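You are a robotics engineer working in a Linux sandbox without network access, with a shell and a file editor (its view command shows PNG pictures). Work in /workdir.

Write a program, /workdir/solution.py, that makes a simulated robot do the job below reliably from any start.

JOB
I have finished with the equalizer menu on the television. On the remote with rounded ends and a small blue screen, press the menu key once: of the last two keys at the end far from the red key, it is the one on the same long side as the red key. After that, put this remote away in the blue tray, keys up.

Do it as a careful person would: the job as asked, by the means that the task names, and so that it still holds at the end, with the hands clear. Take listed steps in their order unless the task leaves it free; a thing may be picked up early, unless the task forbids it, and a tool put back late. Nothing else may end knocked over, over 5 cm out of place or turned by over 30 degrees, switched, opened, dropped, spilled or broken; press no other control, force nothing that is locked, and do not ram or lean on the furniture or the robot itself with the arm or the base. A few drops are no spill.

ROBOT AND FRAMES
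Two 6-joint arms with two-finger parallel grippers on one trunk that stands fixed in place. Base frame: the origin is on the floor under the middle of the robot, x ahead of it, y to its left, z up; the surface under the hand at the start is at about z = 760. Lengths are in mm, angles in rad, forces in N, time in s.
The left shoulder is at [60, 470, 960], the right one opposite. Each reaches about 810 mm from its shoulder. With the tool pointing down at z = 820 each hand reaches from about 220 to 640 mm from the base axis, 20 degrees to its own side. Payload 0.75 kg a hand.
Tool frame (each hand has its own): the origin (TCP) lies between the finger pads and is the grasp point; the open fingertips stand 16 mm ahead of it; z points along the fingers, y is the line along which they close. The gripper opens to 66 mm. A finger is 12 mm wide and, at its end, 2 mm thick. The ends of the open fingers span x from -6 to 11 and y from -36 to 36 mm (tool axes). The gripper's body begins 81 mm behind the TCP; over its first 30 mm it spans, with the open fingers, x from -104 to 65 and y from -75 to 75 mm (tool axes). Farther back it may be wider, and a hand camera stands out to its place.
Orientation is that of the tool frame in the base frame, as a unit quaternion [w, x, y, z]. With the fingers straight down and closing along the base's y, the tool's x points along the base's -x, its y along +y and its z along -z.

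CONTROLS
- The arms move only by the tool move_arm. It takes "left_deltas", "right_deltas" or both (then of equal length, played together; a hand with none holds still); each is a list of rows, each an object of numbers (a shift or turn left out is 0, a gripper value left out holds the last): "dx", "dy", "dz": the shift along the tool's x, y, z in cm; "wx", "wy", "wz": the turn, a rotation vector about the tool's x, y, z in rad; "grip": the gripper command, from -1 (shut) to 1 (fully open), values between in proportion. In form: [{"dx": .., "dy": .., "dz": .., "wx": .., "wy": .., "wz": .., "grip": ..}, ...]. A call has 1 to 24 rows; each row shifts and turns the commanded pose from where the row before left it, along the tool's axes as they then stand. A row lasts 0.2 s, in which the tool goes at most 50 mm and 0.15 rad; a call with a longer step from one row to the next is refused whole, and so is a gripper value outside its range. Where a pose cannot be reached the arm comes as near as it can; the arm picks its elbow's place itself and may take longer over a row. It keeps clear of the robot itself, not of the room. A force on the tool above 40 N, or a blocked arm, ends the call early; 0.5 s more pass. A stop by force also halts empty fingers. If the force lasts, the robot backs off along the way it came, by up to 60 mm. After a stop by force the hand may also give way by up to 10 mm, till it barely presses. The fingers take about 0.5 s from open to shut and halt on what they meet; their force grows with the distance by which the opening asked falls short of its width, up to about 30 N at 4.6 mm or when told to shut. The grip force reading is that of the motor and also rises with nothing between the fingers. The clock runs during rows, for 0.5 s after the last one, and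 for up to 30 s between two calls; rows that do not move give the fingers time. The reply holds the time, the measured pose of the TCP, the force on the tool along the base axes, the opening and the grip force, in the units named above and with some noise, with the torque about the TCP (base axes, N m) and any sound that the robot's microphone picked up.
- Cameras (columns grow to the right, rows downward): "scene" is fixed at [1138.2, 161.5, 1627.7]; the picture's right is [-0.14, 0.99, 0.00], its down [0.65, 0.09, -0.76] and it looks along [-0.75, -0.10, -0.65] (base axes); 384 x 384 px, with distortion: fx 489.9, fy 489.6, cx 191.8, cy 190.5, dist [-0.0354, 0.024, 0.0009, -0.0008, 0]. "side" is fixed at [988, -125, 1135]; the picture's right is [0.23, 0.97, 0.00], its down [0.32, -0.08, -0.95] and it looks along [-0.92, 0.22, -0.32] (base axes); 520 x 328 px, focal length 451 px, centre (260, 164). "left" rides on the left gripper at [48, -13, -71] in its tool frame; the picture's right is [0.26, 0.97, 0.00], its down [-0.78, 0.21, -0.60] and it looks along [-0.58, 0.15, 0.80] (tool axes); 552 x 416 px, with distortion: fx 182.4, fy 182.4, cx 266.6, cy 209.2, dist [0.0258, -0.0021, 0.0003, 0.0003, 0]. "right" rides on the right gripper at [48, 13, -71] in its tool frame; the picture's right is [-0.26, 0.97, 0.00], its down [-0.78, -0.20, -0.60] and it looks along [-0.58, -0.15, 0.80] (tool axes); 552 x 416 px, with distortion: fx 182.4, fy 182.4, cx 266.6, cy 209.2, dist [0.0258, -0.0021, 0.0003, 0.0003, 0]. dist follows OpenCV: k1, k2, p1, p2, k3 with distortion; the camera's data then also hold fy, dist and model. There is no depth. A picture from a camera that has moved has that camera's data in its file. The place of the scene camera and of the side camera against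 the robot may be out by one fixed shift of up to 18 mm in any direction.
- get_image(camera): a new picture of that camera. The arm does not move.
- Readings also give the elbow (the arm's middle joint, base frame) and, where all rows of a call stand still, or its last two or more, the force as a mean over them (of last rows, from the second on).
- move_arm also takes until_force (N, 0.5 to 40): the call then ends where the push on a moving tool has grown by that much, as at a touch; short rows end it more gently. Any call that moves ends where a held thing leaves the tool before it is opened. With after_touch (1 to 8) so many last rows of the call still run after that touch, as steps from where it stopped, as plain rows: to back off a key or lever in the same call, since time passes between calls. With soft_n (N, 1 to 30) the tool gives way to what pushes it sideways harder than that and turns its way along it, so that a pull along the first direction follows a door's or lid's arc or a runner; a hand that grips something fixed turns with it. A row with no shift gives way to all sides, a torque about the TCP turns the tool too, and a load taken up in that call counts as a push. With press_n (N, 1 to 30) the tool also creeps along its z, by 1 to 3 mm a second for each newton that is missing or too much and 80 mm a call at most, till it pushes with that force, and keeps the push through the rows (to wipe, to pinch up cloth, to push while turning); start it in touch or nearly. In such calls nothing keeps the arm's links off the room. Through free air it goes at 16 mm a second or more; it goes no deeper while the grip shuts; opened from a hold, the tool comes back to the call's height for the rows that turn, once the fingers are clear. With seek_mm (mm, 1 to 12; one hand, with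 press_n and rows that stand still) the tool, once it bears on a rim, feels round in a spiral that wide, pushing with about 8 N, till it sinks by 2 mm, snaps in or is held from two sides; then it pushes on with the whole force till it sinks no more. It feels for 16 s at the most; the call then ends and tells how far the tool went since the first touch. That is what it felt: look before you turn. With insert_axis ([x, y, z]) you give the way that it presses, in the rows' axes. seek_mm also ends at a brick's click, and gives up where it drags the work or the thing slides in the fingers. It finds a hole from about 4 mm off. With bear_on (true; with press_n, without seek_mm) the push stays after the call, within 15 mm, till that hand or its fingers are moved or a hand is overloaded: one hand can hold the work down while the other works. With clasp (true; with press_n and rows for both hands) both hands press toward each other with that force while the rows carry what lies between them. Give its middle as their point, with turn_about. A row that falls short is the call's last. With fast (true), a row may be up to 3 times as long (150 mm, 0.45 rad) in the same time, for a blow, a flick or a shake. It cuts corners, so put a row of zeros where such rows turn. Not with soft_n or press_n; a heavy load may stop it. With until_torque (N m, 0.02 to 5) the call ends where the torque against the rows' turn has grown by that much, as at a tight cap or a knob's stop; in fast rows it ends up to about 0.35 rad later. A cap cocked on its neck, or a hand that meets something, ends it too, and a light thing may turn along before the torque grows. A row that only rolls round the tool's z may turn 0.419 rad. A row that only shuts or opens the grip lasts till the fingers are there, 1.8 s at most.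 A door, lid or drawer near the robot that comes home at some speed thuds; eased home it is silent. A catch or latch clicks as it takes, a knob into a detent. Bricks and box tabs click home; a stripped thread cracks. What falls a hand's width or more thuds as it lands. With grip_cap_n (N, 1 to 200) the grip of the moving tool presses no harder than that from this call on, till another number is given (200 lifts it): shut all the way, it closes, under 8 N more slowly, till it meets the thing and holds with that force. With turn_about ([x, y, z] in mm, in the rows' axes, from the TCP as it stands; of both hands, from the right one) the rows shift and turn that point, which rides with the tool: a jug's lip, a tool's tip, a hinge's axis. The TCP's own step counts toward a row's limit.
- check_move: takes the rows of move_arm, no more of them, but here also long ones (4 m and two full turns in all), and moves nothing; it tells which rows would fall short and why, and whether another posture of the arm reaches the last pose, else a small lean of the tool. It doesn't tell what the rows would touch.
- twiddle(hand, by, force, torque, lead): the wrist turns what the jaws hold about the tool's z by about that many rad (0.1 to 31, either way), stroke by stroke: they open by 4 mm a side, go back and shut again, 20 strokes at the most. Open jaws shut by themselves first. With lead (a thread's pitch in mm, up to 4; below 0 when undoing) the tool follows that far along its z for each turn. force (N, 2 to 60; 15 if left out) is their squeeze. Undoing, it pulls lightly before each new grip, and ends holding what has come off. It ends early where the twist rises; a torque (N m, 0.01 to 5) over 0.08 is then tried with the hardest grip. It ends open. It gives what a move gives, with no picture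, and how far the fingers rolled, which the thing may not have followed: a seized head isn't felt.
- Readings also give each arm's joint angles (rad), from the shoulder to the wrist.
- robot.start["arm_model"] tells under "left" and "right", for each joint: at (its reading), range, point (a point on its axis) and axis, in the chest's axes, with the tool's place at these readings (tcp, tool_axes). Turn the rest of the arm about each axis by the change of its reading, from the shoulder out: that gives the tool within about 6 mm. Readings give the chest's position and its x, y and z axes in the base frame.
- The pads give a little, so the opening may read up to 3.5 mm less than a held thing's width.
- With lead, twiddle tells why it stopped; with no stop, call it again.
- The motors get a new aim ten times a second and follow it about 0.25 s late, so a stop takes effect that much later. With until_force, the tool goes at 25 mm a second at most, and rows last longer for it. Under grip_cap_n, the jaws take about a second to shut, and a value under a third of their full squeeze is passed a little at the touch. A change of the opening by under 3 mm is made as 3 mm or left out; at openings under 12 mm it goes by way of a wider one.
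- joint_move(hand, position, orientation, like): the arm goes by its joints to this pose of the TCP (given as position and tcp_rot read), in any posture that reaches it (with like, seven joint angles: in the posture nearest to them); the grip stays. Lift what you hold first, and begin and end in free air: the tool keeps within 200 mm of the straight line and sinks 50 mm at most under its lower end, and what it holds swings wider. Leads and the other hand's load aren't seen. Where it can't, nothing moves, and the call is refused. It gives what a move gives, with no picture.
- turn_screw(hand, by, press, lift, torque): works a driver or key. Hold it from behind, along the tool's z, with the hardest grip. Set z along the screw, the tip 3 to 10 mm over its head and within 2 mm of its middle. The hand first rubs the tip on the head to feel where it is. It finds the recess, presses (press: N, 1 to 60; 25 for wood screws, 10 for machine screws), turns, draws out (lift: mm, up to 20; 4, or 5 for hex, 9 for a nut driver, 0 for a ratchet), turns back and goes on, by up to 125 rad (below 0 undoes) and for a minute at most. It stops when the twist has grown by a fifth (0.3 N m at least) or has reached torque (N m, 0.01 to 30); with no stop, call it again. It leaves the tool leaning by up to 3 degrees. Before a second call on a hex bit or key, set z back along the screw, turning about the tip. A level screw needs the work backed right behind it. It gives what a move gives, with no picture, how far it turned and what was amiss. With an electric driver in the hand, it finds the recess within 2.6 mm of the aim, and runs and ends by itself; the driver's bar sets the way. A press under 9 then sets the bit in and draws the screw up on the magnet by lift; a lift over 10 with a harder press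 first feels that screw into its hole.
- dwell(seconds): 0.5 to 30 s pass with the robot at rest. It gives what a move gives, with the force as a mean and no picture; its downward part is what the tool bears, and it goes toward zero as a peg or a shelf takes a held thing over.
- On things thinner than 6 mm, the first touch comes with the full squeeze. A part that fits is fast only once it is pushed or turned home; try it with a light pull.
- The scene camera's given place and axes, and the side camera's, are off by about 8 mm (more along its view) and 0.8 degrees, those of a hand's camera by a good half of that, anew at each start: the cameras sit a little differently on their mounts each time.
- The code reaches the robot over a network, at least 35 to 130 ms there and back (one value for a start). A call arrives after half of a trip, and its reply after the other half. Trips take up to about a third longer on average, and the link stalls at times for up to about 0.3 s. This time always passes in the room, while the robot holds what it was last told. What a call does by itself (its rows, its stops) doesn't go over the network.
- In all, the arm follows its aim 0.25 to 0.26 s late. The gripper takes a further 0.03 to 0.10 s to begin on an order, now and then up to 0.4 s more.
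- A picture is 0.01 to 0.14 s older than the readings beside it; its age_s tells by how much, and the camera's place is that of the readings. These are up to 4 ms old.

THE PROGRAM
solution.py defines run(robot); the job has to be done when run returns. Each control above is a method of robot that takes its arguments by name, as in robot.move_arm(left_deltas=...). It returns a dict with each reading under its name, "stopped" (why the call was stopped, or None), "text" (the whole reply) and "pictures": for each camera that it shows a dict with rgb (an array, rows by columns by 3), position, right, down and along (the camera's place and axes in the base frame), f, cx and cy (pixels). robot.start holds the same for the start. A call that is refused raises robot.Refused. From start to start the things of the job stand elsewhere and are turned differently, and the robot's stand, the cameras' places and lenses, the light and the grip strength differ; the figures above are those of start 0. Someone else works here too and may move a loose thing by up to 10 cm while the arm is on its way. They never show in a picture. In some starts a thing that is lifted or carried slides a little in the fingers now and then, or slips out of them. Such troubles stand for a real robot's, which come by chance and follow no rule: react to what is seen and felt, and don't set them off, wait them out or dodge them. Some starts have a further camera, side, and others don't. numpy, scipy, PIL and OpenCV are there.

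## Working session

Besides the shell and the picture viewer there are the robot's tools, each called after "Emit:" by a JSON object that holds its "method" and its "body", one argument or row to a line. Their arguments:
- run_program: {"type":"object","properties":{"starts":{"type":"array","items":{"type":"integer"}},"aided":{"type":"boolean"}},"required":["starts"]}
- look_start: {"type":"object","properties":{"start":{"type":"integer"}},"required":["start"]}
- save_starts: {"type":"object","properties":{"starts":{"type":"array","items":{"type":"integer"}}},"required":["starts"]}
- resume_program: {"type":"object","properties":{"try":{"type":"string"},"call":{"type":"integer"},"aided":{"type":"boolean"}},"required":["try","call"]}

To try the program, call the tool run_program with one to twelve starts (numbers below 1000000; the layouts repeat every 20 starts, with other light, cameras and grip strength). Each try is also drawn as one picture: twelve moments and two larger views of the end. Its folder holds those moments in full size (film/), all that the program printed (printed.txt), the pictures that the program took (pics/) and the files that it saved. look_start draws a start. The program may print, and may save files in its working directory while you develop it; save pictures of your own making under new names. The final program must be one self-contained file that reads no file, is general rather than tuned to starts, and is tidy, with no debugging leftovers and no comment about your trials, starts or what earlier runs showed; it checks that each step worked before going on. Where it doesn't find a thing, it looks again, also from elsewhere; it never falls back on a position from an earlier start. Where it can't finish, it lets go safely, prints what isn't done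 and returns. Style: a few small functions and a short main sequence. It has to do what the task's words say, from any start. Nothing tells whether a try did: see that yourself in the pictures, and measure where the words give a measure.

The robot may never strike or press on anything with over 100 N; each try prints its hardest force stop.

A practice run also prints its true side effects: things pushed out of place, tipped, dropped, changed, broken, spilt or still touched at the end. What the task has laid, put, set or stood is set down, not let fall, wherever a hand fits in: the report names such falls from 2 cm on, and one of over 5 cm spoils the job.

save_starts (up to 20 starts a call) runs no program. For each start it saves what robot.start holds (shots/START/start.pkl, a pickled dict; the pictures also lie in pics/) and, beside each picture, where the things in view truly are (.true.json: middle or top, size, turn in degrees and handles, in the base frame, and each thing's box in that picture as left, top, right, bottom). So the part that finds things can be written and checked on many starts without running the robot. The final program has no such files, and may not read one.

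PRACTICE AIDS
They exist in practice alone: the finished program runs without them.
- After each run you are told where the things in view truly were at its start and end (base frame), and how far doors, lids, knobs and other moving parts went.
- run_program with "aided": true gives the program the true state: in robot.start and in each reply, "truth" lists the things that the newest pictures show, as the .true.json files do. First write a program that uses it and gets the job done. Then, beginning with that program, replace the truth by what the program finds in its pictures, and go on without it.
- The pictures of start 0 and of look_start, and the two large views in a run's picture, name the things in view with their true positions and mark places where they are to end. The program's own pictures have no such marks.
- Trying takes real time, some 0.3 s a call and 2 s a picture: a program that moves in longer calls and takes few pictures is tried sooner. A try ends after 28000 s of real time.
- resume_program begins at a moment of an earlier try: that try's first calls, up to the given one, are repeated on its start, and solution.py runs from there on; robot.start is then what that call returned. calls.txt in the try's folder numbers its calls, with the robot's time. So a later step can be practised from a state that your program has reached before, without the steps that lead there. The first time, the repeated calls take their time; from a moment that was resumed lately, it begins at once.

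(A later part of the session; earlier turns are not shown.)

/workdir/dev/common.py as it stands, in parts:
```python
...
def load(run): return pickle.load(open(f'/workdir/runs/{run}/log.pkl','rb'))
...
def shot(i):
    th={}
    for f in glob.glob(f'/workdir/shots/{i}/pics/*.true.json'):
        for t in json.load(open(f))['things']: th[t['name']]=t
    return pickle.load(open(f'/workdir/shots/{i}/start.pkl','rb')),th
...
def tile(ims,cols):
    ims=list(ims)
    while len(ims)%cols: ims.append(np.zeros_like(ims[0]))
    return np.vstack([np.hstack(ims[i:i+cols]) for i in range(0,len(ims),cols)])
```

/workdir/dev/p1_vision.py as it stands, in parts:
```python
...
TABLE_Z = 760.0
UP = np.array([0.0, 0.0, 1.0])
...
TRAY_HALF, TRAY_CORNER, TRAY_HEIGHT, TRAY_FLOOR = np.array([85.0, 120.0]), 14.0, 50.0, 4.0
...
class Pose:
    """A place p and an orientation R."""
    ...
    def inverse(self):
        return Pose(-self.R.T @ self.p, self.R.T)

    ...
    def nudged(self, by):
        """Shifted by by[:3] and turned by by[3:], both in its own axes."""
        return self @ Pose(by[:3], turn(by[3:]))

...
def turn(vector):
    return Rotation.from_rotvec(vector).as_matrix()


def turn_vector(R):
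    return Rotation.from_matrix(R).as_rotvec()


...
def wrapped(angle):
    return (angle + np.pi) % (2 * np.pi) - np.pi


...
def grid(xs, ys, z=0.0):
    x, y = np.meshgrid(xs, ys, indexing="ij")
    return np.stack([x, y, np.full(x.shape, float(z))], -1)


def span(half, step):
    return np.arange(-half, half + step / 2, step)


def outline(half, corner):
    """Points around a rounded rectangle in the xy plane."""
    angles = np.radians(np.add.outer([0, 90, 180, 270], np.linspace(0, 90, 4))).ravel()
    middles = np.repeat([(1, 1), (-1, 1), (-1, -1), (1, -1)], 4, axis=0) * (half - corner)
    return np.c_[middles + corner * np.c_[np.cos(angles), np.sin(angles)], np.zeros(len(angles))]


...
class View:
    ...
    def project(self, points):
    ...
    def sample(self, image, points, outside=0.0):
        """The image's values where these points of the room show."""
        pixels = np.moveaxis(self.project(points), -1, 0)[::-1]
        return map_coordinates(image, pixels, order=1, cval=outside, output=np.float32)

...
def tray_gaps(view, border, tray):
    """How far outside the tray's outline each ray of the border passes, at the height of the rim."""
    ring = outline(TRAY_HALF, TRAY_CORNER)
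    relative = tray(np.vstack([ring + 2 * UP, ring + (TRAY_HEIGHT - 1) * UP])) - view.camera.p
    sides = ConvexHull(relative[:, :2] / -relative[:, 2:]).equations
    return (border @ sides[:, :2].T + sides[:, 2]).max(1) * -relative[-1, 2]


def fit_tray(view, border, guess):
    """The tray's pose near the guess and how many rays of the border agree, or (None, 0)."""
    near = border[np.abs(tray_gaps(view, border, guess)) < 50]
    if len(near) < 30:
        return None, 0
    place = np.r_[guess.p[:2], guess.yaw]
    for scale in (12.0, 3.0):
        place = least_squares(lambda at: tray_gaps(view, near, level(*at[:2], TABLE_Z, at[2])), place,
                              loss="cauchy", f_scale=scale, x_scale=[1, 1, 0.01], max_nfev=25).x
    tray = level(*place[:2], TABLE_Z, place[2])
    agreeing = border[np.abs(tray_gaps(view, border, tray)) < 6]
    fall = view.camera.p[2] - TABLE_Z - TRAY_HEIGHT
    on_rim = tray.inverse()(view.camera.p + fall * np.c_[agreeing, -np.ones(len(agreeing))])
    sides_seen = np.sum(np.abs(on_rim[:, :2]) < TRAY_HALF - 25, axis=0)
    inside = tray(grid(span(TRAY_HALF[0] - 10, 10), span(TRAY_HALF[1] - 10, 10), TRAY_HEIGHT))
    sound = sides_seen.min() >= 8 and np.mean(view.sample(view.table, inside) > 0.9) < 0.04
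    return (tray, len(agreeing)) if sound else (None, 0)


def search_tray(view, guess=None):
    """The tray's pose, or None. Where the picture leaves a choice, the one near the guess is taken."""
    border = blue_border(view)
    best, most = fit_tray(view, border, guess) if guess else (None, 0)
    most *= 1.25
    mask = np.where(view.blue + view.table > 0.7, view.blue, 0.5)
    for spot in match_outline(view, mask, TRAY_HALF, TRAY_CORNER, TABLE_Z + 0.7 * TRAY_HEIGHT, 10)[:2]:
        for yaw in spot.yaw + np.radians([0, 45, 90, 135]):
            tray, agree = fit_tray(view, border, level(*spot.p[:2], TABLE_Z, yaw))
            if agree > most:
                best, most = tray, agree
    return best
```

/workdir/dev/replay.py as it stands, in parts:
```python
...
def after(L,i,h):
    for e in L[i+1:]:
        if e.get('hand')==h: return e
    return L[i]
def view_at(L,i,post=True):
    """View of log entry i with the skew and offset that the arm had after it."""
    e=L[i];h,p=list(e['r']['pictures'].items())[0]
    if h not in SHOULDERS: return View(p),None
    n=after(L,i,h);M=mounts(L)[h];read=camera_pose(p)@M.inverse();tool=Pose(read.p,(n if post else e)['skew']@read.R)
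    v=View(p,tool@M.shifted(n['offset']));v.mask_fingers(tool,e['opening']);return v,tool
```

```bash
cd /workdir; cat dev/p2_motion.py; cat dev/p3_job.py
```

```text
# ---------------------------------------------------------------- arms

class Trouble(Exception):
    """A step of the job did not work."""


def hand_pose(point, heading, lean=0.0, toward=None):
    """Fingers down at the point, the camera's side toward the heading, the wrist leaning that way or another."""
    toward = heading if toward is None else toward
    return Pose(point, turn(lean * turn(toward * UP)[:, 1]) @ turn(heading * UP) @ np.diag([1.0, -1.0, -1.0]))


def backed_off(hand, by):
    return hand.shifted(-by * hand.R[:, 2])


def lies_flat(remote):
    return remote.tilt < 0.15 and remote.p[2] < TABLE_Z + REMOTE_HEIGHT + 17


class Arm:
    """One arm with its camera.

    The aim is the commanded pose, which the soft joints trail. The skew turns the tool as it is
    read into the tool as it is, and the offset does the same for the camera's place on the hand.
    """

    def __init__(self, robot, side):
        self.robot, self.side, self.shoulder = robot, side, SHOULDERS[side]
        self.skew, self.offset, self.offset_quality = np.eye(3), np.zeros(3), -np.inf
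        self.note(robot.start)
        self.aim, self.picked_at = self.reading, None
        self.mount = self.reading.inverse() @ camera_pose(robot.start["pictures"][side])

    @property
    def tool(self):
        return Pose(self.reading.p, self.skew @ self.reading.R)

    @property
    def holding(self):
        return abs(self.opening - 2 * REMOTE_HALF[0]) < 8

    def note(self, reply):
        w, *xyz = reply[self.side + "_tcp_rot"]
        self.reading = Pose(reply[self.side + "_position"], Rotation.from_quat([*xyz, w]).as_matrix())
        self.opening, self.reply = reply[self.side + "_opening"], reply

    def look(self):
        picture = self.robot.get_image(camera=self.side)["pictures"][self.side]
        self.reading = camera_pose(picture) @ self.mount.inverse()
        if self.offset_quality < 0.9 and self.opening > OPEN:
            offset, quality = camera_offset(View(picture), self.reading, self.opening)
            if quality > self.offset_quality:
                self.offset, self.offset_quality = offset, quality
        self.view = View(picture, self.tool @ self.mount.shifted(self.offset))
        self.view.mask_fingers(self.tool, self.opening)
        return self.view

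    def see_remote(self, guess=None):
        """The remote's pose in a new picture, or None. Where it lies flat, its lean corrects the skew."""
        view = self.look()
        remote = guess and fit_remote(view, guess)[0] or search_remote(view)
        if remote and lies_flat(remote):
            correction = turn(np.cross(remote.R[:, 2], UP))
            about_tool = Pose(self.reading.p - correction @ self.reading.p, correction)
            self.skew, view.camera, remote = correction @ self.skew, about_tool @ view.camera, about_tool @ remote
        return remote

    def homeward(self, hand):
        return bearing(self.shoulder - hand(WRIST))

    def roll(self, hand):
        return wrapped(bearing(hand.R[:, 0]) - self.homeward(hand))

    def reaches(self, hand, spare=0):
        wrists = [backed_off(hand, gap)(WRIST) for gap in (0, HOVER)]
        stretch = np.linalg.norm(wrists - self.shoulder, axis=1).max()
        return stretch < REACH + spare and abs(self.roll(hand)) < MOST_ROLL + spare / 60

    def rows(self, goal, step):
        """Rows that take the aim to the goal, turning the way that the wrist can roll."""
        start, end = self.aim, Pose(goal.p, self.skew.T @ goal.R)
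        swing = self.roll(end) - self.roll(start) + wrapped(self.homeward(end) - self.homeward(start))
        rest = turn_vector(turn(-swing * UP) @ end.R @ start.R.T)
        count = int(max(np.linalg.norm(end.p - start.p) / step, (abs(swing) + np.linalg.norm(rest)) / 0.13)) + 1
        rows = []
        for share in np.arange(1, count + 1) / count:
            pose = Pose(start.p + share * (end.p - start.p), turn(share * swing * UP) @ turn(share * rest) @ start.R)
            local, self.aim = self.aim.inverse() @ pose, pose
            rows.append(dict(zip(ROW_KEYS, np.r_[local.p / 10, turn_vector(local.R)].tolist())))
        return rows

    def shift_rows(self, by, step):
        return self.rows(Pose(self.aim.p + by, self.skew @ self.aim.R), step)

    def call(self, rows, **options):
        """Plays the rows and tells why they were stopped, or None."""
        self.note(self.robot.move_arm(**{self.side + "_deltas": rows}, **options))
        if self.reply["stopped"]:
            self.aim = self.reading
        return self.reply["stopped"]

    def play(self, rows):
        for first in range(0, len(rows), 24):
            if reason := self.call(rows[first:first + 24]):
                raise Trouble(reason)

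    def move(self, goal, step=35):
        self.play(self.rows(goal, step))

    def shift(self, by, step=35):
        self.play(self.shift_rows(by, step))

    def steer(self, goal):
        """Moves to the goal and makes up for the sag until the readings show its height."""
        for _ in range(4):
            self.move(Pose([*goal.p[:2], self.aim.p[2] + goal.p[2] - self.tool.p[2]], goal.R), 25)
            if self.tool.p[2] > goal.p[2] - 4:
                return
        raise Trouble("the hand does not come up")

    def grip(self, value):
        self.call([{"grip": value}])

    def feel_down(self, by):
        """Goes down until the tool meets something."""
        aim = self.aim
        if self.call(self.shift_rows(-min(by, 115) * UP, 5), until_force=TOUCH_FORCE):
            self.aim = Pose([*aim.p[:2], self.reading.p[2]], aim.R)

    def tap(self, gap):
        """Pushes briefly on what lies that far ahead, and tells whether it clicked."""
        line = gap / np.linalg.norm(gap)
        self.call(self.shift_rows(gap + PRESS_DEPTH * line, 4) + [{"dz": 0.0}] + self.shift_rows(-48 * line, 49))
        return "click" in self.reply["text"]

    def withdraw(self):
        """Lets go and backs off along the fingers. Shut fingers open only up there, where they touch nothing."""
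        if 10 < self.opening < OPEN:
            self.grip(1.0)
        if self.aim.p[2] < CLEAR_Z - 1:
            self.shift(self.tool.R[:, 2] * (CLEAR_Z - self.aim.p[2]) / self.tool.R[2, 2])
        if self.opening < OPEN:
            self.grip(1.0)

    def travel(self, goal):
        self.withdraw()
        self.move(goal)

    def overlook(self, spot):
        """Takes the open hand high above the spot, or as near as it easily gets."""
        x = np.clip(spot[0], 280, 430)
        room = np.sqrt(470 ** 2 - (x - self.shoulder[0]) ** 2)
        goal = hand_pose([x, np.clip(spot[1], self.shoulder[1] - room, self.shoulder[1] + room), 1000], np.pi)
        if np.linalg.norm(goal.p - self.aim.p) > 1:
            self.travel(goal)

    def park(self):
        self.overlook([330, 0.7 * self.shoulder[1]])


# ---------------------------------------------------------------- finding

def take_turn(arms, arm):
    for other in arms:
        if other is not arm:
            other.park()


def nearest_first(arms, point):
    return sorted(arms, key=lambda arm: np.linalg.norm(arm.shoulder - point))


def scene_view(arms):
    return View(arms[0].robot.get_image(camera="scene")["pictures"]["scene"])


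def lookouts(arms, spots):
    """Takes a hand above each spot in turn, and then all over the table."""
    for spot in [*spots, *SURVEY]:
        arm = nearest_first(arms, spot)[0]
        take_turn(arms, arm)
        arm.overlook(spot)
        yield arm


def find_remote(arms):
    """The remote's pose and the arm whose camera shows it."""
    for arm in sorted(arms, key=lambda arm: arm.tool.p[2]):
        if remote := arm.see_remote():
            return remote, arm
    for arm in lookouts(arms, [guess.p for guess in remote_candidates(scene_view(arms))]):
        if remote := arm.see_remote():
            return remote, arm
    raise Trouble("the remote is nowhere to be seen with its keys up")


def find_tray(arms):
    """Roughly where the tray stands."""
    if tray := search_tray(scene_view(arms)):
        return tray
    for arm in lookouts(arms, []):
        if tray := search_tray(arm.look()):
            return tray
    raise Trouble("the blue tray is nowhere to be seen")


def measure_tray(arms, arm, remote, guess):
    """The tray's pose as this arm sees it from above, after the remote has shown it what is level."""
    take_turn(arms, arm)
    for spot in (remote.p, guess.p):
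        arm.overlook(spot)
        arm.see_remote(remote)
    tray = search_tray(arm.view, guess)
    if not tray:
        raise Trouble("the tray is no longer where it was")
    return tray


def lies_in_tray(remote, view):
    around = remote(outline(REMOTE_HALF + 8, REMOTE_CORNER + 8) - (REMOTE_HEIGHT - 10) * UP)
    return lies_flat(remote) and view.sample(view.blue, around).sum() > 4 * view.sample(view.table, around).sum() + 4


# ---------------------------------------------------------------- planning
# A stance is the hand's pose in the remote's frame.

def press_stance(arms, remote):
    """The arm and the most upright stance with the shut fingertips on the menu key and the other keys in view."""
    key = remote(MENU_KEY)
    for lean, arm, heading in itertools.product(np.radians([0, 8, 16, 24, 32]), nearest_first(arms, key),
                                                np.radians([45, 90, 0])):
        hand = hand_pose(MENU_KEY, heading, lean, bearing(arm.shoulder - key) - remote.yaw)
        lowest = TIP - [TIP_HALF * np.clip(5 * hand.R[2, 0], -0.7, 0.7), 0, 0]
        stance = hand.shifted(-hand.R @ lowest)
        if arm.reaches(remote @ stance):
            return arm, stance
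    raise Trouble("the menu key is out of reach")


def grip_stance(end, lean, along):
    """The fingers on the long sides, leaning toward one end and gripping that far along toward it."""
    hand = hand_pose([0, GRIP_Y + end * along, TIP_CLEARANCE - REMOTE_HEIGHT + TIP_HALF * np.sin(lean)], end * np.pi / 2, lean)
    return hand.shifted(-hand.R @ TIP)


def grips(arms, remote, choices):
    """The arms and stances that reach the remote, in the order of the choices of lean and offset."""
    for (lean, along), arm in itertools.product(choices, arms):
        stances = [grip_stance(end, np.radians(lean), along) for end in (1, -1)]
        for stance in sorted(stances, key=lambda stance: abs(arm.roll(remote @ stance))):
            if arm.reaches(remote @ stance):
                yield arm, stance


def place_in_tray(arm, stance, remote, tray):
    """The pose in the middle of the tray to which the arm can bring the remote with the least turn, or None."""
    places = [tray @ level(0, 0, TRAY_FLOOR + REMOTE_HEIGHT, yaw) for yaw in (0, np.pi)]
    places.sort(key=lambda place: abs(wrapped(place.yaw - remote.yaw)))
    return next((place for place in places if arm.reaches(place @ stance)), None)


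def room_around(blocked, points):
    """A function that gives the gap between the blocked points and the gripped remote at given places."""
    step = points[1, 0, 0] - points[0, 0, 0]
    patches, _ = label(blocked)
    room = step * distance_transform_edt(~blocked | (np.bincount(patches.ravel())[patches] * step ** 2 < 200))
    spine = np.outer(span(REMOTE_HALF[1] - 24, 17), [0, 1, 0])
    girth = np.where(np.abs(spine[:, 1]) < 1, REMOTE_HALF[0] + 20, REMOTE_HALF[0] + 2)

    def gap(middles, yaw):
        cells = (middles[:, None] + spine @ turn(yaw * UP).T - points[0, 0])[..., :2] / step
        return (map_coordinates(room, cells.transpose(2, 0, 1), order=1) - girth).min(1)

    return gap


def handover_place(giver, stance, taker, remote):
    """A bare place on the table, in the giver's view and reach, where the taker reaches the remote with ease."""
    view, points = giver.view, grid(np.arange(100, 700, 3.0), span(450, 3.0), TABLE_Z)
    others = outline_distance(remote.inverse()(points), REMOTE_HALF, REMOTE_CORNER) > 16
    gap_to_things = room_around((view.sample(view.table, points) < 0.6) & others, points)
    gap_to_tray = room_around((view.sample(view.blue, points) > 0.5) & others, points)
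    middles = grid(np.arange(200, 520, 8.0), span(240, 8.0), remote.p[2]).reshape(-1, 3)
    least_gap = min(gap_to_tray(remote.p[None], remote.yaw)[0] - 2, 12)
    best = (np.inf, None)
    for swing in np.radians(span(90, 7.5)):
        yaw = remote.yaw + swing

        def stretch(arm, stance):
            return np.linalg.norm(middles + turn(yaw * UP) @ stance(WRIST) - arm.shoulder, axis=1)

        far = np.min([stretch(taker, grip_stance(end, np.radians(14), 0)) for end in (1, -1)], axis=0)
        gap = gap_to_things(middles, yaw)
        cost = (np.maximum(far, REACH - 30) - 2 * np.minimum(gap, 25)
                + 0.05 * np.linalg.norm(middles - remote.p, axis=1) + 10 * abs(swing))
        allowed = (gap > 5) & (stretch(giver, stance) < REACH - 5)
        for share in (0.2, 0.4, 0.6, 0.8):
            allowed &= gap_to_tray(remote.p + share * (middles - remote.p), remote.yaw + share * swing) > least_gap
        index = np.where(allowed, cost, np.inf).argmin()
        place = level(*middles[index], yaw)
        if allowed[index] and cost[index] < best[0] and abs(giver.roll(place @ stance)) < MOST_ROLL:
            best = (cost[index], place)
    if best[1] is None:
        raise Trouble("there is no bare place where both arms reach the remote")
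    return best[1]


# ---------------------------------------------------------------- steps

def hover(arms, arm, remote, stance):
    """Brings the open hand above its stance and returns the remote's pose as seen from there."""
    take_turn(arms, arm)
    arm.travel(backed_off(remote @ stance, HOVER))
    seen = arm.see_remote(remote)
    if not seen or not arm.reaches(seen @ stance, spare=15):
        raise Trouble("the remote is no longer where it was")
    return seen


def close_in(arm, remote, stance, last_gap, within):
    """Lowers the hand to the last gap short of its stance, looking at each step, and returns the remote's pose.

    It only ever goes down, so that the joints' friction holds it back by the same amount throughout.
    """
    arm.move(backed_off(remote @ stance, 65))
    for _ in range(8):
        seen = arm.see_remote(remote)
        if not seen or np.linalg.norm(seen.p - remote.p) > 15:
            raise Trouble("the remote is no longer where it was")
        remote = seen
        *aside, ahead = ((remote @ stance).inverse() @ arm.tool).p
        if -ahead < last_gap + 3:
            if np.all(np.abs(aside) < within):
                return remote
            break
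        arm.shift(backed_off(remote @ stance, max(-0.63 * ahead, last_gap)).p - arm.tool.p)
    raise Trouble("the hand did not line up with the remote")


def press_menu_key(arms):
    remote, _ = find_remote(arms)
    arm, stance = press_stance(arms, remote)
    remote = hover(arms, arm, remote, stance)
    arm.grip(-1.0)
    remote = close_in(arm, remote, stance, 10, within=(3, 3))
    was_lit = screen_is_lit(arm.view, remote)
    if not arm.tap((remote @ stance).p - arm.tool.p):
        remote = arm.see_remote(remote) or remote
        if was_lit or not screen_is_lit(arm.view, remote):
            raise Trouble("the menu key did not click and the screen did not light up")
    return True


def pick_up(arms, arm, remote, stance, height):
    hand = close_in(arm, hover(arms, arm, remote, stance), stance, 19, within=(8, 4)) @ stance
    for _ in range(2):
        if arm.tool.p[2] > hand.p[2] + 2.5:
            arm.shift(hand.p - arm.tool.p, 12)
    if arm.tool.p[2] > hand.p[2] + 4:
        raise Trouble("the fingers did not get down beside the remote")
    arm.grip(-1.0)
    if not arm.holding:
        raise Trouble("the fingers did not close on the remote")
    arm.picked_at = hand
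    arm.steer(hand.shifted(height * UP))


def stance_now(arm, stance):
    """The stance as it is now, since the remote may slide in the fingers."""
    if not arm.holding:
        raise Trouble("the remote slipped out of the fingers")
    remote, _ = fit_remote(arm.look(), arm.tool @ stance.inverse(), reach=18, firmness=15)
    return remote.inverse() @ arm.tool if remote else stance


def set_down(arm, hand):
    """Lowers the held remote until it rests, with the hand at this pose, and lets go."""
    arm.move(Pose([*hand.p[:2], arm.aim.p[2] - SLACK], hand.R), 15)
    for _ in range(3):
        arm.feel_down(arm.tool.p[2] - hand.p[2] + 12)
        if not arm.holding:
            raise Trouble("the remote slipped out of the fingers")
        if arm.tool.p[2] < hand.p[2] + 6:
            return arm.withdraw()
    raise Trouble("something is under the remote")


def carry_to_tray(arms, arm, remote, stance, guess):
    """Lays the remote in the tray. The scene camera shows whether the tray is moved on the way."""
    tray = measure_tray(arms, arm, remote, guess)
    before = search_tray(scene_view(arms), guess)
    pick_up(arms, arm, remote, stance, OVER_RIM)
    for _ in range(3):
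        stance = stance_now(arm, stance)
        place = place_in_tray(arm, stance, arm.tool @ stance.inverse(), tray)
        if not place:
            break
        arm.steer((place @ stance).shifted((OVER_RIM - TRAY_FLOOR) * UP))
        now = before and search_tray(scene_view(arms), before)
        if not now or np.linalg.norm(now.p - before.p) < 10:
            return set_down(arm, place @ stance_now(arm, stance))
        tray, before = tray @ before.inverse() @ now, now
    raise Trouble("the hand does not get over the tray")


def hand_over(arms, giver, taker, remote):
    """Moves the remote low over the table to where the taker reaches it."""
    take_turn(arms, giver)
    giver.overlook([(remote.p[0] + 2 * 330) / 3, 0])
    remote = giver.see_remote(remote) or remote
    for _, stance in grips([giver], remote, TRAY_GRIPS + FAR_GRIPS):
        place = handover_place(giver, stance, taker, remote)
        pick_up(arms, giver, remote, stance, OVER_TABLE)
        giver.steer((place @ stance).shifted(OVER_TABLE * UP))
        return set_down(giver, place @ stance_now(giver, stance))
    raise Trouble("the remote is out of reach")


def put_away(arms):
    """Tells whether the remote lies in the tray; if it does not, takes it there or a part of the way."""
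    for arm in arms:
        arm.withdraw()
    remote, arm = find_remote(arms)
    if lies_in_tray(remote, arm.view):
        return True
    tray = find_tray(arms)
    for arm, stance in grips(arms, remote, TRAY_GRIPS):
        if place_in_tray(arm, stance, remote, tray):
            return carry_to_tray(arms, arm, remote, stance, tray)
    for giver, _ in grips(arms, remote, TRAY_GRIPS + FAR_GRIPS):
        return hand_over(arms, giver, nearest_first(arms, tray.p)[0], remote)
    raise Trouble("the remote is out of reach")


def let_go(arm):
    """Puts what the hand holds back where it came from, and takes the open hand up."""
    if arm.holding:
        above = arm.picked_at.shifted(OVER_RIM * UP)
        arm.steer(Pose([*arm.tool.p[:2], above.p[2]], arm.tool.R))
        arm.steer(above)
        set_down(arm, arm.picked_at)
    arm.withdraw()


def persist(step, arms, tries):
    """Repeats the step until it tells that it is done."""
    for _ in range(tries):
        try:
            if step(arms):
                return True
        except Trouble as trouble:
            print("Trying again:", trouble)
            for arm in arms:
                with contextlib.suppress(Trouble):
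                    let_go(arm)
    return False


def run(robot):
    arms = [Arm(robot, side) for side in SHOULDERS]
    if not persist(press_menu_key, arms, 6):
        print("Not done: the menu key is not pressed and the remote is not put away.")
    elif not persist(put_away, arms, 10):
        print("Not done: the menu key is pressed, but the remote does not lie in the tray.")
    else:
        print("Done: the menu key is pressed once and the remote lies in the tray.")
```

```bash
cd /workdir; cat dev/devlog.py dev/replay.py dev/t9.py dev/common.py dev/calls.py dev/pics.py dev/lay.py; ls runs
```

```text
# ---- development only
import pickle as _pickle, sys as _sys, traceback as _tb
_LOG = []; _ARMS = {}; _TV = True
def log(tag, **data):
    _LOG.append(dict(tag=tag, data=data, r={}))
class _Proxy:
    def __init__(self, robot):
        self._robot = robot; self.start = robot.start; self.Refused = robot.Refused
        _LOG.append(dict(tag='start', r=robot.start))
    def __getattr__(self, name):
        fn = getattr(self._robot, name)
        def call(**kw):
            f = _sys._getframe(1); stack = []; arm = None
            while f and f.f_code.co_name != '_dev_run':
                stack.append(f.f_code.co_name)
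                if arm is None and isinstance(f.f_locals.get('self'), Arm): arm = f.f_locals['self']
                f = f.f_back
            if arm: _ARMS[arm.side] = arm
            aim = (arm.aim.p.copy(), arm.aim.R.copy()) if arm else None
            r = fn(**kw)
            _LOG.append(dict(tag=str(len(_LOG)), call=name, kw=kw, stack=stack[::-1], r=r, hand=arm and arm.side, cmd=aim,
                             skew=arm and arm.skew.copy(), offset=arm and arm.offset.copy(), opening=arm and arm.opening))
            return r
        return call
_real_run = run
def _dev_run(robot):
    try:
        proxy = _Proxy(robot); _real_run(proxy)
        if _TV:
            arm = _ARMS['right']; arm.travel(hand_pose([380, -260, 1040], np.pi + 0.15, 0.6)); proxy.get_image(camera='right')
    finally: _pickle.dump(_LOG, open('log.pkl', 'wb'))
run = _dev_run
from common import *
exec(open('/workdir/dev/p1_vision.py').read()+open('/workdir/dev/p2_motion.py').read()+open('/workdir/dev/p3_job.py').read())
def mounts(L):
    s=L[0]['r'];return {h:Pose(*pose(s,h)).inverse()@camera_pose(s['pictures'][h]) for h in SHOULDERS}
def after(L,i,h):
    for e in L[i+1:]:
        if e.get('hand')==h: return e
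    return L[i]
def view_at(L,i,post=True):
    """View of log entry i with the skew and offset that the arm had after it."""
    e=L[i];h,p=list(e['r']['pictures'].items())[0]
    if h not in SHOULDERS: return View(p),None
    n=after(L,i,h);M=mounts(L)[h];read=camera_pose(p)@M.inverse();tool=Pose(read.p,(n if post else e)['skew']@read.R)
    v=View(p,tool@M.shifted(n['offset']));v.mask_fingers(tool,e['opening']);return v,tool
from replay import *
import sys
np.set_printoptions(precision=1,suppress=True)
for run in sys.argv[1:]:
    L=load(run);st=int(run.split('start')[1]);s,th=shot(st%20);t=np.array(th['blue parts tray']['top']);r=th['universal remote']
    print(run);prev={}
    for i,e in enumerate(L):
        if e.get('call')!='get_image' or not e['stack']: continue
        v,tool=view_at(L,i)
        if tool is None:
            T=search_tray(v);print('  ',i,'scene',T and (T.p-t)[:2]);continue
        if 'close_in' in e['stack'] and 'close_in' in L[i+1].get('stack',[]) or 'stance_now' in e['stack']: continue
        txt=''
        if 'measure_tray' in e['stack']:
            T=search_tray(v);txt=f'tray {(T.p-t)[:2]} {np.degrees(wrapped(2*T.yaw)/2):.1f}' if T else ''
        R=search_remote(v)
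        if R: txt+=f' remote {R.p} {np.degrees(R.yaw):.1f}'
        print('  ',i,e['hand'][0],e['stack'][-3],tool.p,'skew',np.degrees(turn_vector(after(L,i,e['hand'])['skew'])),txt)
import pickle,cv2,numpy as np,json,glob
from scipy.spatial.transform import Rotation as Rot
np.set_printoptions(precision=2,suppress=True,linewidth=200)
def load(run): return pickle.load(open(f'/workdir/runs/{run}/log.pkl','rb'))
def pic(L,tag):
    for e in L:
        if e['tag']==tag and e['r'].get('pictures'): return list(e['r']['pictures'].values())[0]
def pose(r,h):
    q=r[h+'_tcp_rot']
    return np.array(r[h+'_position'],float), Rot.from_quat([q[1],q[2],q[3],q[0]]).as_matrix()
def truth(r,name):
    for t in (r['truth']['things'] if isinstance(r['truth'],dict) else r['truth']):
        if t['name']==name: return t
def shot(i):
    th={}
    for f in glob.glob(f'/workdir/shots/{i}/pics/*.true.json'):
        for t in json.load(open(f))['things']: th[t['name']]=t
    return pickle.load(open(f'/workdir/shots/{i}/start.pkl','rb')),th
def KD(p): return np.array([[p['f'],0,p['cx']],[0,p.get('fy',p['f']),p['cy']],[0,0,1]]),np.array(p.get('dist',np.zeros(5)),float)
def tile(ims,cols):
    ims=list(ims)
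    while len(ims)%cols: ims.append(np.zeros_like(ims[0]))
    return np.vstack([np.hstack(ims[i:i+cols]) for i in range(0,len(ims),cols)])
from common import *
import sys
L=load(sys.argv[1]);a=int(sys.argv[2]) if len(sys.argv)>2 else 0;b=int(sys.argv[3]) if len(sys.argv)>3 else 9999
np.set_printoptions(precision=1,suppress=True,linewidth=250)
for e in L[max(a,1):b]:
    r=e['r']
    if 'data' in e: print('   #',e['tag'],e['data']);continue
    st='>'.join(e['stack'][1:-1][-3:])
    if e['call']=='get_image': print(e['tag'],'img',e['kw']['camera'],st);continue
    h=e['hand'] or ('left' if 'left_deltas' in e['kw'] else 'right')
    if h+'_position' not in r: print(e['tag'],e['call'],r.get('text'));continue
    p,R=pose(r,h);kw={k:v for k,v in e['kw'].items() if 'deltas' not in k}
    print(e['tag'],h[0],st,'t',r['t'],p,'lag',p-e['cmd'][0] if e['cmd'] else '','F',np.array(r[h+'_contact_force']),'op',r[h+'_opening'],r[h+'_grip_force'],kw or '',r['stopped'] or '',*[l for l in r['text'].split('\n') if 'ound' in l or 'hear' in l])
from common import *
import sys
# pics.py cols run:tags|substring ...
ims=[]
for a in sys.argv[2:]:
    run,sel=a.split(':');L=load(run)
    for e in L[1:]:
        if e['r'].get('pictures') and any(s==e['tag'] or s in e['stack'] or (s=='tv' and not e['stack']) for s in sel.split(',')):
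            im=cv2.resize(list(e['r']['pictures'].values())[0]['rgb'][:,:,::-1].copy(),(552,416))
            cv2.putText(im,run+' '+e['tag']+' '+'>'.join(e['stack'][-3:-1]),(5,410),0,0.5,(0,255,255),1);ims.append(im)
cv2.imwrite('z.png',tile(ims,int(sys.argv[1])))
from common import *
for i in range(20):
    s,th=shot(i);r=th['universal remote'];t=th['blue parts tray']
    c=np.array(r['centre']);k=np.array(th['universal remote menu key']['centre']) if 'universal remote menu key' in th else c*np.nan
    print(i,'rem',c[:2].round(),round(r['yaw']),'key',k[:2].round(),'tray',np.round(t['top'][:2]),'L',np.hypot(c[0]-60,c[1]-470).round(),'R',np.hypot(c[0]-60,c[1]+470).round(),'Lpos',np.round(s['left_position']),'Rpos',np.round(s['right_position']),[n for n in th if 'remote' not in n and 'tray' not in n] if i<2 else '')
002_start0
003_start0
003_start13
003_start17
003_start18
003_start19
003_start2
003_start4
003_start6
006_start0
006_start4
007_start0
007_start8
008_start0
008_start6
009_start12
009_start17
009_start6
```

```bash
cd /workdir/dev; python3 t9.py 009_start6 009_start12 009_start17 2>&1 | cut -c1-190; python3 lay.py | cut -c1-110
```

```text
009_start6
   1 r find_remote [288.1  25.3 958.9] skew [-0.8 -0.8  0. ]  remote [290.4  79.3 783.7] 38.9
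   4 l hover [324.2  19.2 907.8] skew [-0.4  0.2  0. ]  remote [302.   90.  782.3] 38.6
   15 l close_in [327.4  23.6 808.4] skew [-0.4  0.5  0. ]  remote [298.3  86.2 781.8] 38.0
   19 l find_remote [327.7  22.9 899.5] skew [-0.4  0.7  0. ]  remote [298.9  92.4 782.2] 38.9
   20 scene [ 46.8 -33.1]
   22 l measure_tray [300.6  89.6 986.2] skew [-0.5  0.7  0. ] tray [24.3 39.9] -0.6 remote [299.8  96.3 781.4] 39.0
   24 l measure_tray [425.8 347.  992.1] skew [-0.5  0.7  0. ] tray [-0.7 17.6] -2.2
   25 scene [ 46.9 -33.3]
   27 l hover [298.4 100.5 889.7] skew [-0.6  0.9  0. ]  remote [295.4  91.4 780.7] 38.0
   35 l close_in [290.4  90.8 799.2] skew [-1.7  1.5 -0. ]  remote [292.3  86.7 781.4] 37.5
   42 scene [ 47.1 -10.9]
   45 scene [ 44.5 -35.1]
   48 scene None
   54 l find_remote [378.2 400.1 911.5] skew [-1.7  1.5 -0. ]  remote [376.9 400.1 785.3] 1.8
009_start12
   1 r find_remote [ 372.3 -190.5  986.5] skew [-0.6  0.5  0. ]  remote [ 467.1 -134.5  779.7] -6.0
   4 r hover [ 445.5 -201.5  908.6] skew [-0.6  0.5  0. ]  remote [ 472.1 -130.5  779.8] -6.5
   15 r close_in [ 449.6 -196.1  808.1] skew [-0.3  0.3  0. ] 
   19 r find_remote [ 443.9 -196.6  905.9] skew [-0.3 -0.1 -0. ]  remote [ 469.7 -133.   781.1] -7.2
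   20 scene [-12.3 -16.4]
   22 r hand_over [ 378.2 -123.6  982.9] skew [-0.4 -0.1 -0. ]  remote [ 462.2 -135.9  781.6] -7.0
   24 r hover [ 460.8 -125.2  893.8] skew [-0.5 -0.1 -0. ]  remote [ 463.  -135.6  780.3] -7.2
   32 r close_in [ 463.8 -123.6  797. ] skew [-0.4 -0.1 -0. ]  remote [ 462.3 -135.2  780.9] -7.3
   46 r find_remote [340.9 -85.6 907.6] skew [-0.3 -0.8 -0. ]  remote [348.7 -96.5 781.3] 0.0
   47 scene [-12.5 -16.1]
   49 r hand_over [334.7 -91.4 987.4] skew [-0.4 -0.8 -0. ]  remote [349.7 -93.5 781.2] -0.0
   51 r hover [350.5 -81.  903.1] skew [-0.5 -0.8 -0. ]  remote [348.6 -96.8 780.1] 0.2
   59 r close_in [347.  -83.2 798.6] skew [-0.4 -0.5 -0. ]  remote [346.4 -96.7 780.4] 0.0
   71 r find_remote [322.3 -45.5 902.3] skew [-0.4 -0.2  0. ]  remote [335.9 -45.1 781.3] 14.4
   72 scene [-11.5  -7.3]
   75 l measure_tray [ 337.7   94.1 1002.4] skew [ 0.4 -0.4  0. ] tray [-2.4  0.3] -4.0 remote [325.5 -46.6 784.5] 15.4
   77 l measure_tray [ 415.3  167.5 1000.1] skew [ 0.4 -0.4  0. ] tray [-4.  4.] -4.0
   78 scene [-11.2  -6.9]
   80 l hover [333.4 -22.2 892.4] skew [ 0.6 -0.5 -0. ]  remote [331.4 -42.  783. ] 15.6
   88 l close_in [330.7 -35.5 800.9] skew [ 0.5 -1.2  0. ]  remote [333.6 -42.3 784. ] 15.6
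   95 scene [-10.8  -7.2]
   101 l find_remote [421.7 157.7 905.1] skew [ 0.5 -1.2  0. ]  remote [427.1 132.3 787.7] -3.8
009_start17
   1 r find_remote [287.5  31.9 957.6] skew [1.1 2.  0. ] 
   4 r hover [371.4 -21.3 896.1] skew [ 1.1  2.  -0. ]  remote [390.2  60.  779.7] 5.5
   15 r close_in [376.9  -8.1 806.5] skew [1.8 2.5 0. ] 
   19 r find_remote [365.1 -31.4 907.2] skew [ 1.3  3.5 -0. ]  remote [387.9  61.3 779.6] 5.6
   20 scene [-10.4  29.6]
   23 l measure_tray [ 388.3  134.4 1000.3] skew [ 0.3 -0.2  0. ] tray [  2.3 -26. ] 0.3 remote [380.1  52.1 784.2] 1.6
   25 l measure_tray [370.5 509.1 996.2] skew [ 0.3 -0.2  0. ] tray [ 0.1 -7.1] -1.7
   26 scene [-10.6  29.5]
   28 l hover [388.3  67.5 886.9] skew [ 0.8 -0.2 -0. ]  remote [387.2  57.3 781.7] 1.9
   36 l close_in [387.6  62.4 798.6] skew [ 1.2 -0.5  0. ]  remote [388.4  58.5 782. ] 2.5
   43 l find_remote [386.2  67.3 906.9] skew [ 1.6 -1.1  0. ]  remote [384.8  72.6 782.1] 8.6
   44 scene [-10.7  29.8]
   46 l measure_tray [383.6 129.1 990.6] skew [ 1.7 -1.1  0. ] tray [7.4 2.9] -2.0 remote [380.3  70.8 782.2] 8.4
   48 l measure_tray [368.3 509.  993.9] skew [ 1.7 -1.1  0. ] tray [ 4.4 -0.3] -1.8
   49 scene [-10.5  29.6]
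   51 l hover [383.9  78.9 896. ] skew [ 1.6 -1.   0. ]  remote [385.   71.6 781.9] 8.6
   59 l close_in [384.2  74.4 800.3] skew [ 1.1 -0.7  0. ]  remote [384.4  71.7 782.8] 9.1
   66 scene [-10.9  30. ]
   72 l find_remote [379.5 489.9 913.5] skew [ 1.1 -0.7  0. ]  remote [392.5 475.1 786.5] -2.3
0 rem [418. -67.] -13 key [ 391. -126.] tray [380. 180.] L 645.0 R 539.0 Lpos [338. 108. 998.] Rpos [ 314. -16
1 rem [339. -55.] 14 key [ 341. -120.] tray [380. 180.] L 595.0 R 500.0 Lpos [384. 165. 988.] Rpos [ 332. -122
2 rem [383. -64.] -36 key [ 335. -108.] tray [430. 180.] L 624.0 R 519.0 Lpos [ 310.  172. 1082.] Rpos [ 317. 
3 rem [413. -72.] 39 key [ 443. -130.] tray [480. 180.] L 647.0 R 532.0 Lpos [334. 117. 997.] Rpos [ 316. -160
4 rem [ 349. -135.] -3 key [ 333. -198.] tray [380. 180.] L 670.0 R 442.0 Lpos [348.  63. 979.] Rpos [ 346. -2
5 rem [ 386. -101.] 16 key [ 392. -166.] tray [430. 130.] L 658.0 R 492.0 Lpos [ 281.   75. 1079.] Rpos [ 357.
6 rem [291.  83.] 40 key [323.  26.] tray [380. 380.] L 451.0 R 599.0 Lpos [ 319.  412. 1003.] Rpos [288.  25.
7 rem [386. -20.] 4 key [377. -85.] tray [380. 230.] L 589.0 R 556.0 Lpos [ 314.  165. 1050.] Rpos [347. -69. 
8 rem [ 428. -158.] 17 key [ 434. -223.] tray [480. 180.] L 728.0 R 482.0 Lpos [333. 121. 995.] Rpos [ 354. -2
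9 rem [359. -71.] 18 key [ 367. -136.] tray [380. 180.] L 618.0 R 499.0 Lpos [338. 105. 983.] Rpos [ 322. -146
10 rem [ 424. -109.] 27 key [ 442. -172.] tray [430. 130.] L 684.0 R 513.0 Lpos [342.  91. 985.] Rpos [ 367. -
11 rem [ 402. -125.] 44 key [ 437. -180.] tray [430. 130.] L 686.0 R 486.0 Lpos [ 276.   88. 1080.] Rpos [ 361
12 rem [ 466. -131.] -3 key [ 449. -194.] tray [430. 130.] L 725.0 R 529.0 Lpos [335. 116. 990.] Rpos [ 372. -
13 rem [ 404. -104.] 45 key [ 440. -159.] tray [430. 130.] L 669.0 R 502.0 Lpos [ 332.  123. 1014.] Rpos [ 324
14 rem [ 450. -106.] -49 key [ 393. -138.] tray [430. 130.] L 696.0 R 533.0 Lpos [ 344.   84. 1001.] Rpos [ 36
15 rem [437. -65.] -44 key [ 383. -102.] tray [430. 180.] L 654.0 R 553.0 Lpos [ 333.  118. 1002.] Rpos [ 273.
16 rem [ 405. -102.] -16 key [ 375. -160.] tray [430. 130.] L 668.0 R 504.0 Lpos [ 332.  125. 1012.] Rpos [ 31
17 rem [390.  59.] 4 key [381.  -6.] tray [380. 480.] L 527.0 R 623.0 Lpos [ 402.  404. 1064.] Rpos [288.  32.
18 rem [ 395. -120.] 35 key [ 421. -180.] tray [480. 180.] L 678.0 R 484.0 Lpos [ 267.  113. 1077.] Rpos [ 456
19 rem [ 340. -113.] 23 key [ 353. -177.] tray [380. 130.] L 647.0 R 454.0 Lpos [ 285.   55. 1074.] Rpos [ 354
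```

```bash
cd /workdir/dev; cp p1_vision.py p1_old.py; python3 - <<'E'
s=open('p1_vision.py').read()
a=s.index('def fit_tray');b=s.index('def search_tray')
s=s[:a]+'''def fit_tray(view, border, guess):
    """The tray's pose near the guess and how many rays of the border agree, or (None, 0)."""
    near = border[np.abs(tray_gaps(view, border, guess)) < 50]
    if len(near) < 30:
        return None, 0

    def misfit(change, scale, firmness):
        tray = guess.nudged(change)
        gaps = tray_gaps(view, near, tray) / scale
        unlikely = np.r_[tray.p[2] - TABLE_Z, 200 * tray.R[:2, 2]]
        return np.r_[scale * np.sign(gaps) * np.sqrt(np.log1p(gaps ** 2)), firmness * unlikely]

    change = np.zeros(6)
    for stage in [(12.0, 10.0), (4.0, 1.0), (2.0, 0.3)]:
        change = least_squares(misfit, change, args=stage, x_scale=[1, 1, 1, .01, .01, .01], max_nfev=20).x
    tray = guess.nudged(change)
    agreeing = border[np.abs(tray_gaps(view, border, tray)) < 4]
    fall = view.camera.p[2] - tray.p[2] - TRAY_HEIGHT
    on_rim = tray.inverse()(view.camera.p + fall * np.c_[agreeing, -np.ones(len(agreeing))])
    sides_seen = np.sum(np.abs(on_rim[:, :2]) < TRAY_HALF - 25, axis=0)
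    inside = tray(grid(span(TRAY_HALF[0] - 10, 10), span(TRAY_HALF[1] - 10, 10), TRAY_HEIGHT))
    sound = sides_seen.min() >= 8 and tray.tilt < 0.15 and np.mean(view.sample(view.table, inside) > 0.9) < 0.04
    return (tray, len(agreeing)) if sound else (None, 0)


'''+s[b:]
open('p1_vision.py','w').write(s)
E
cat > t10.py <<'E'
from replay import *
import sys,time
np.set_printoptions(precision=1,suppress=True)
for run in sys.argv[1:]:
    L=load(run);st=int(run.split('start')[1]);s,th=shot(st%20);t=np.array(th['blue parts tray']['top'])-[0,0,50]
    print(run)
    for i,e in enumerate(L):
        if e.get('call')!='get_image' or not e['stack']: continue
        v,tool=view_at(L,i)
        if tool is None:
            t0=time.time();T=search_tray(v);print('  ',i,'scene',T and (T.p-t,np.degrees(turn_vector(T.R))[:2],round(np.degrees(wrapped(2*T.yaw)/2),1)),round(time.time()-t0,1));continue
        if 'measure_tray' in e['stack']:
            t0=time.time();T=search_tray(v)
            if not T: print('  ',i,None);continue
            c=turn(np.cross(T.R[:,2],UP));A=Pose(tool.p-c@tool.p,c);T2=A@T
            print('  ',i,tool.p,'tray',T2.p-t,f'{np.degrees(wrapped(2*T2.yaw)/2):.1f}','skew',np.degrees(turn_vector(c@after(L,i,e['hand'])['skew'])),round(time.time()-t0,1))
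E
python3 t10.py 009_start6 009_start12 009_start17
```

```text
009_start6
   20 scene (array([-5.9, 19.3, -2.8]), array([-1.2, -2. ]), np.float64(0.1)) 0.6
   22 [300.6  89.6 986.2] tray [14.9 11.  49.4] -1.3 skew [-1.5  2.4  0. ] 0.5
   24 [425.8 347.  992.1] tray [ 2.   5.6 44.5] -1.8 skew [-3.1  0.1 -0. ] 0.5
   25 scene (array([-4. , 17.5, -0.8]), array([-3.6,  1.7]), np.float64(-0.1)) 0.6
   42 scene (array([-7.2, 20.7, -4.7]), array([-1.2, -2.1]), np.float64(-0.2)) 0.6
   45 scene (array([-6.8, 19.4, -3.8]), array([ 3. , -2.4]), np.float64(0.3)) 0.6
   48 scene (array([-2.1, 14.3,  1.1]), array([-2.4, -2.5]), np.float64(1.2)) 0.6
009_start12
   20 scene (array([-11.3, -19.9,  42.7]), array([-0.5,  1.1]), np.float64(-0.7)) 0.5
   47 scene (array([-10.9, -19.4,  42. ]), array([0.1, 0.1]), np.float64(-0.5)) 0.5
   72 scene (array([-10.5,  -9.9,  43.2]), array([-0.1,  0.7]), np.float64(-2.6)) 0.5
   75 [ 337.7   94.1 1002.4] tray [ 6.4  1.3 45.5] -3.9 skew [ 0.5 -2.1  0. ] 0.5
   77 [ 415.3  167.5 1000.1] tray [-1.4  9.  46. ] -4.1 skew [ 1.5 -1.1 -0. ] 0.4
   78 scene (array([-10.1, -10.6,  42.2]), array([0. , 0.5]), np.float64(-2.4)) 0.5
   95 scene (array([ -9.7, -10.6,  41.8]), array([0.2, 0.1]), np.float64(-2.2)) 0.5
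009_start17
   20 scene (array([-15. ,  40.4,  37.3]), array([ 0.8, -1.4]), np.float64(0.7)) 0.5
   23 [ 388.3  134.4 1000.3] tray [ 9.4  7.5 51.1] -2.0 skew [ 2.7 -1.4 -0. ] 0.5
   25 [370.5 509.1 996.2] tray [-0.2 -2.1 45.2] -1.8 skew [ 1.5 -0.  -0. ] 0.4
   26 scene (array([-15.1,  40.2,  37.5]), array([ 0.7, -1.4]), np.float64(0.6)) 0.5
   44 scene (array([-15. ,  40.7,  37.3]), array([ 0.8, -1.3]), np.float64(0.6)) 0.5
   46 [383.6 129.1 990.6] tray [ 8.8  7.7 50.8] -2.0 skew [ 2.6 -1.4  0. ] 0.5
   48 [368.3 509.  993.9] tray [-0.4 -0.9 45.3] -1.7 skew [ 1.6  0.2 -0. ] 0.5
   49 scene (array([-14.6,  39.4,  38.1]), array([ 0.6, -1.4]), np.float64(0.6)) 0.5
   66 scene (array([-15.1,  41.1,  37. ]), array([ 0.7, -1.3]), np.float64(0.6)) 0.5
```

```bash
cd /workdir/dev; cat > t11.py <<'E'
from replay import *
import sys
ims=[]
for a in sys.argv[1:]:
    run,i=a.split(':');L=load(run);v,tool=view_at(L,int(i));T=search_tray(v);k=2 if tool is None else 1
    im=cv2.resize(v.rgb[:,:,::-1].copy(),None,fx=k,fy=k)
    border = (v.blue > 0) & (cv2.dilate(v.table, np.ones((3, 3), np.uint8)) == 1)
    for y,x in np.argwhere(border): cv2.circle(im,(int(x*k),int(y*k)),0,(0,0,255),-1)
    if T:
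        ring=outline(TRAY_HALF,TRAY_CORNER)
        for z in (0,50): cv2.polylines(im,[((v.project(T(ring+z*UP))+.5)*k-.5).astype(np.int32)],True,(0,255,255),1)
        c=(v.project(T.p)*k).astype(int);im=cv2.copyMakeBorder(im,200,200,200,200,0)[c[1]:c[1]+400,c[0]:c[0]+400]
    ims.append(cv2.resize(im,(400,400)))
cv2.imwrite('z.png',tile(ims,min(3,len(ims))))
E
python3 t11.py 009_start6:20 009_start6:42 009_start6:24 009_start12:20 009_start17:20 009_start12:77
```

```text
(no output)
```

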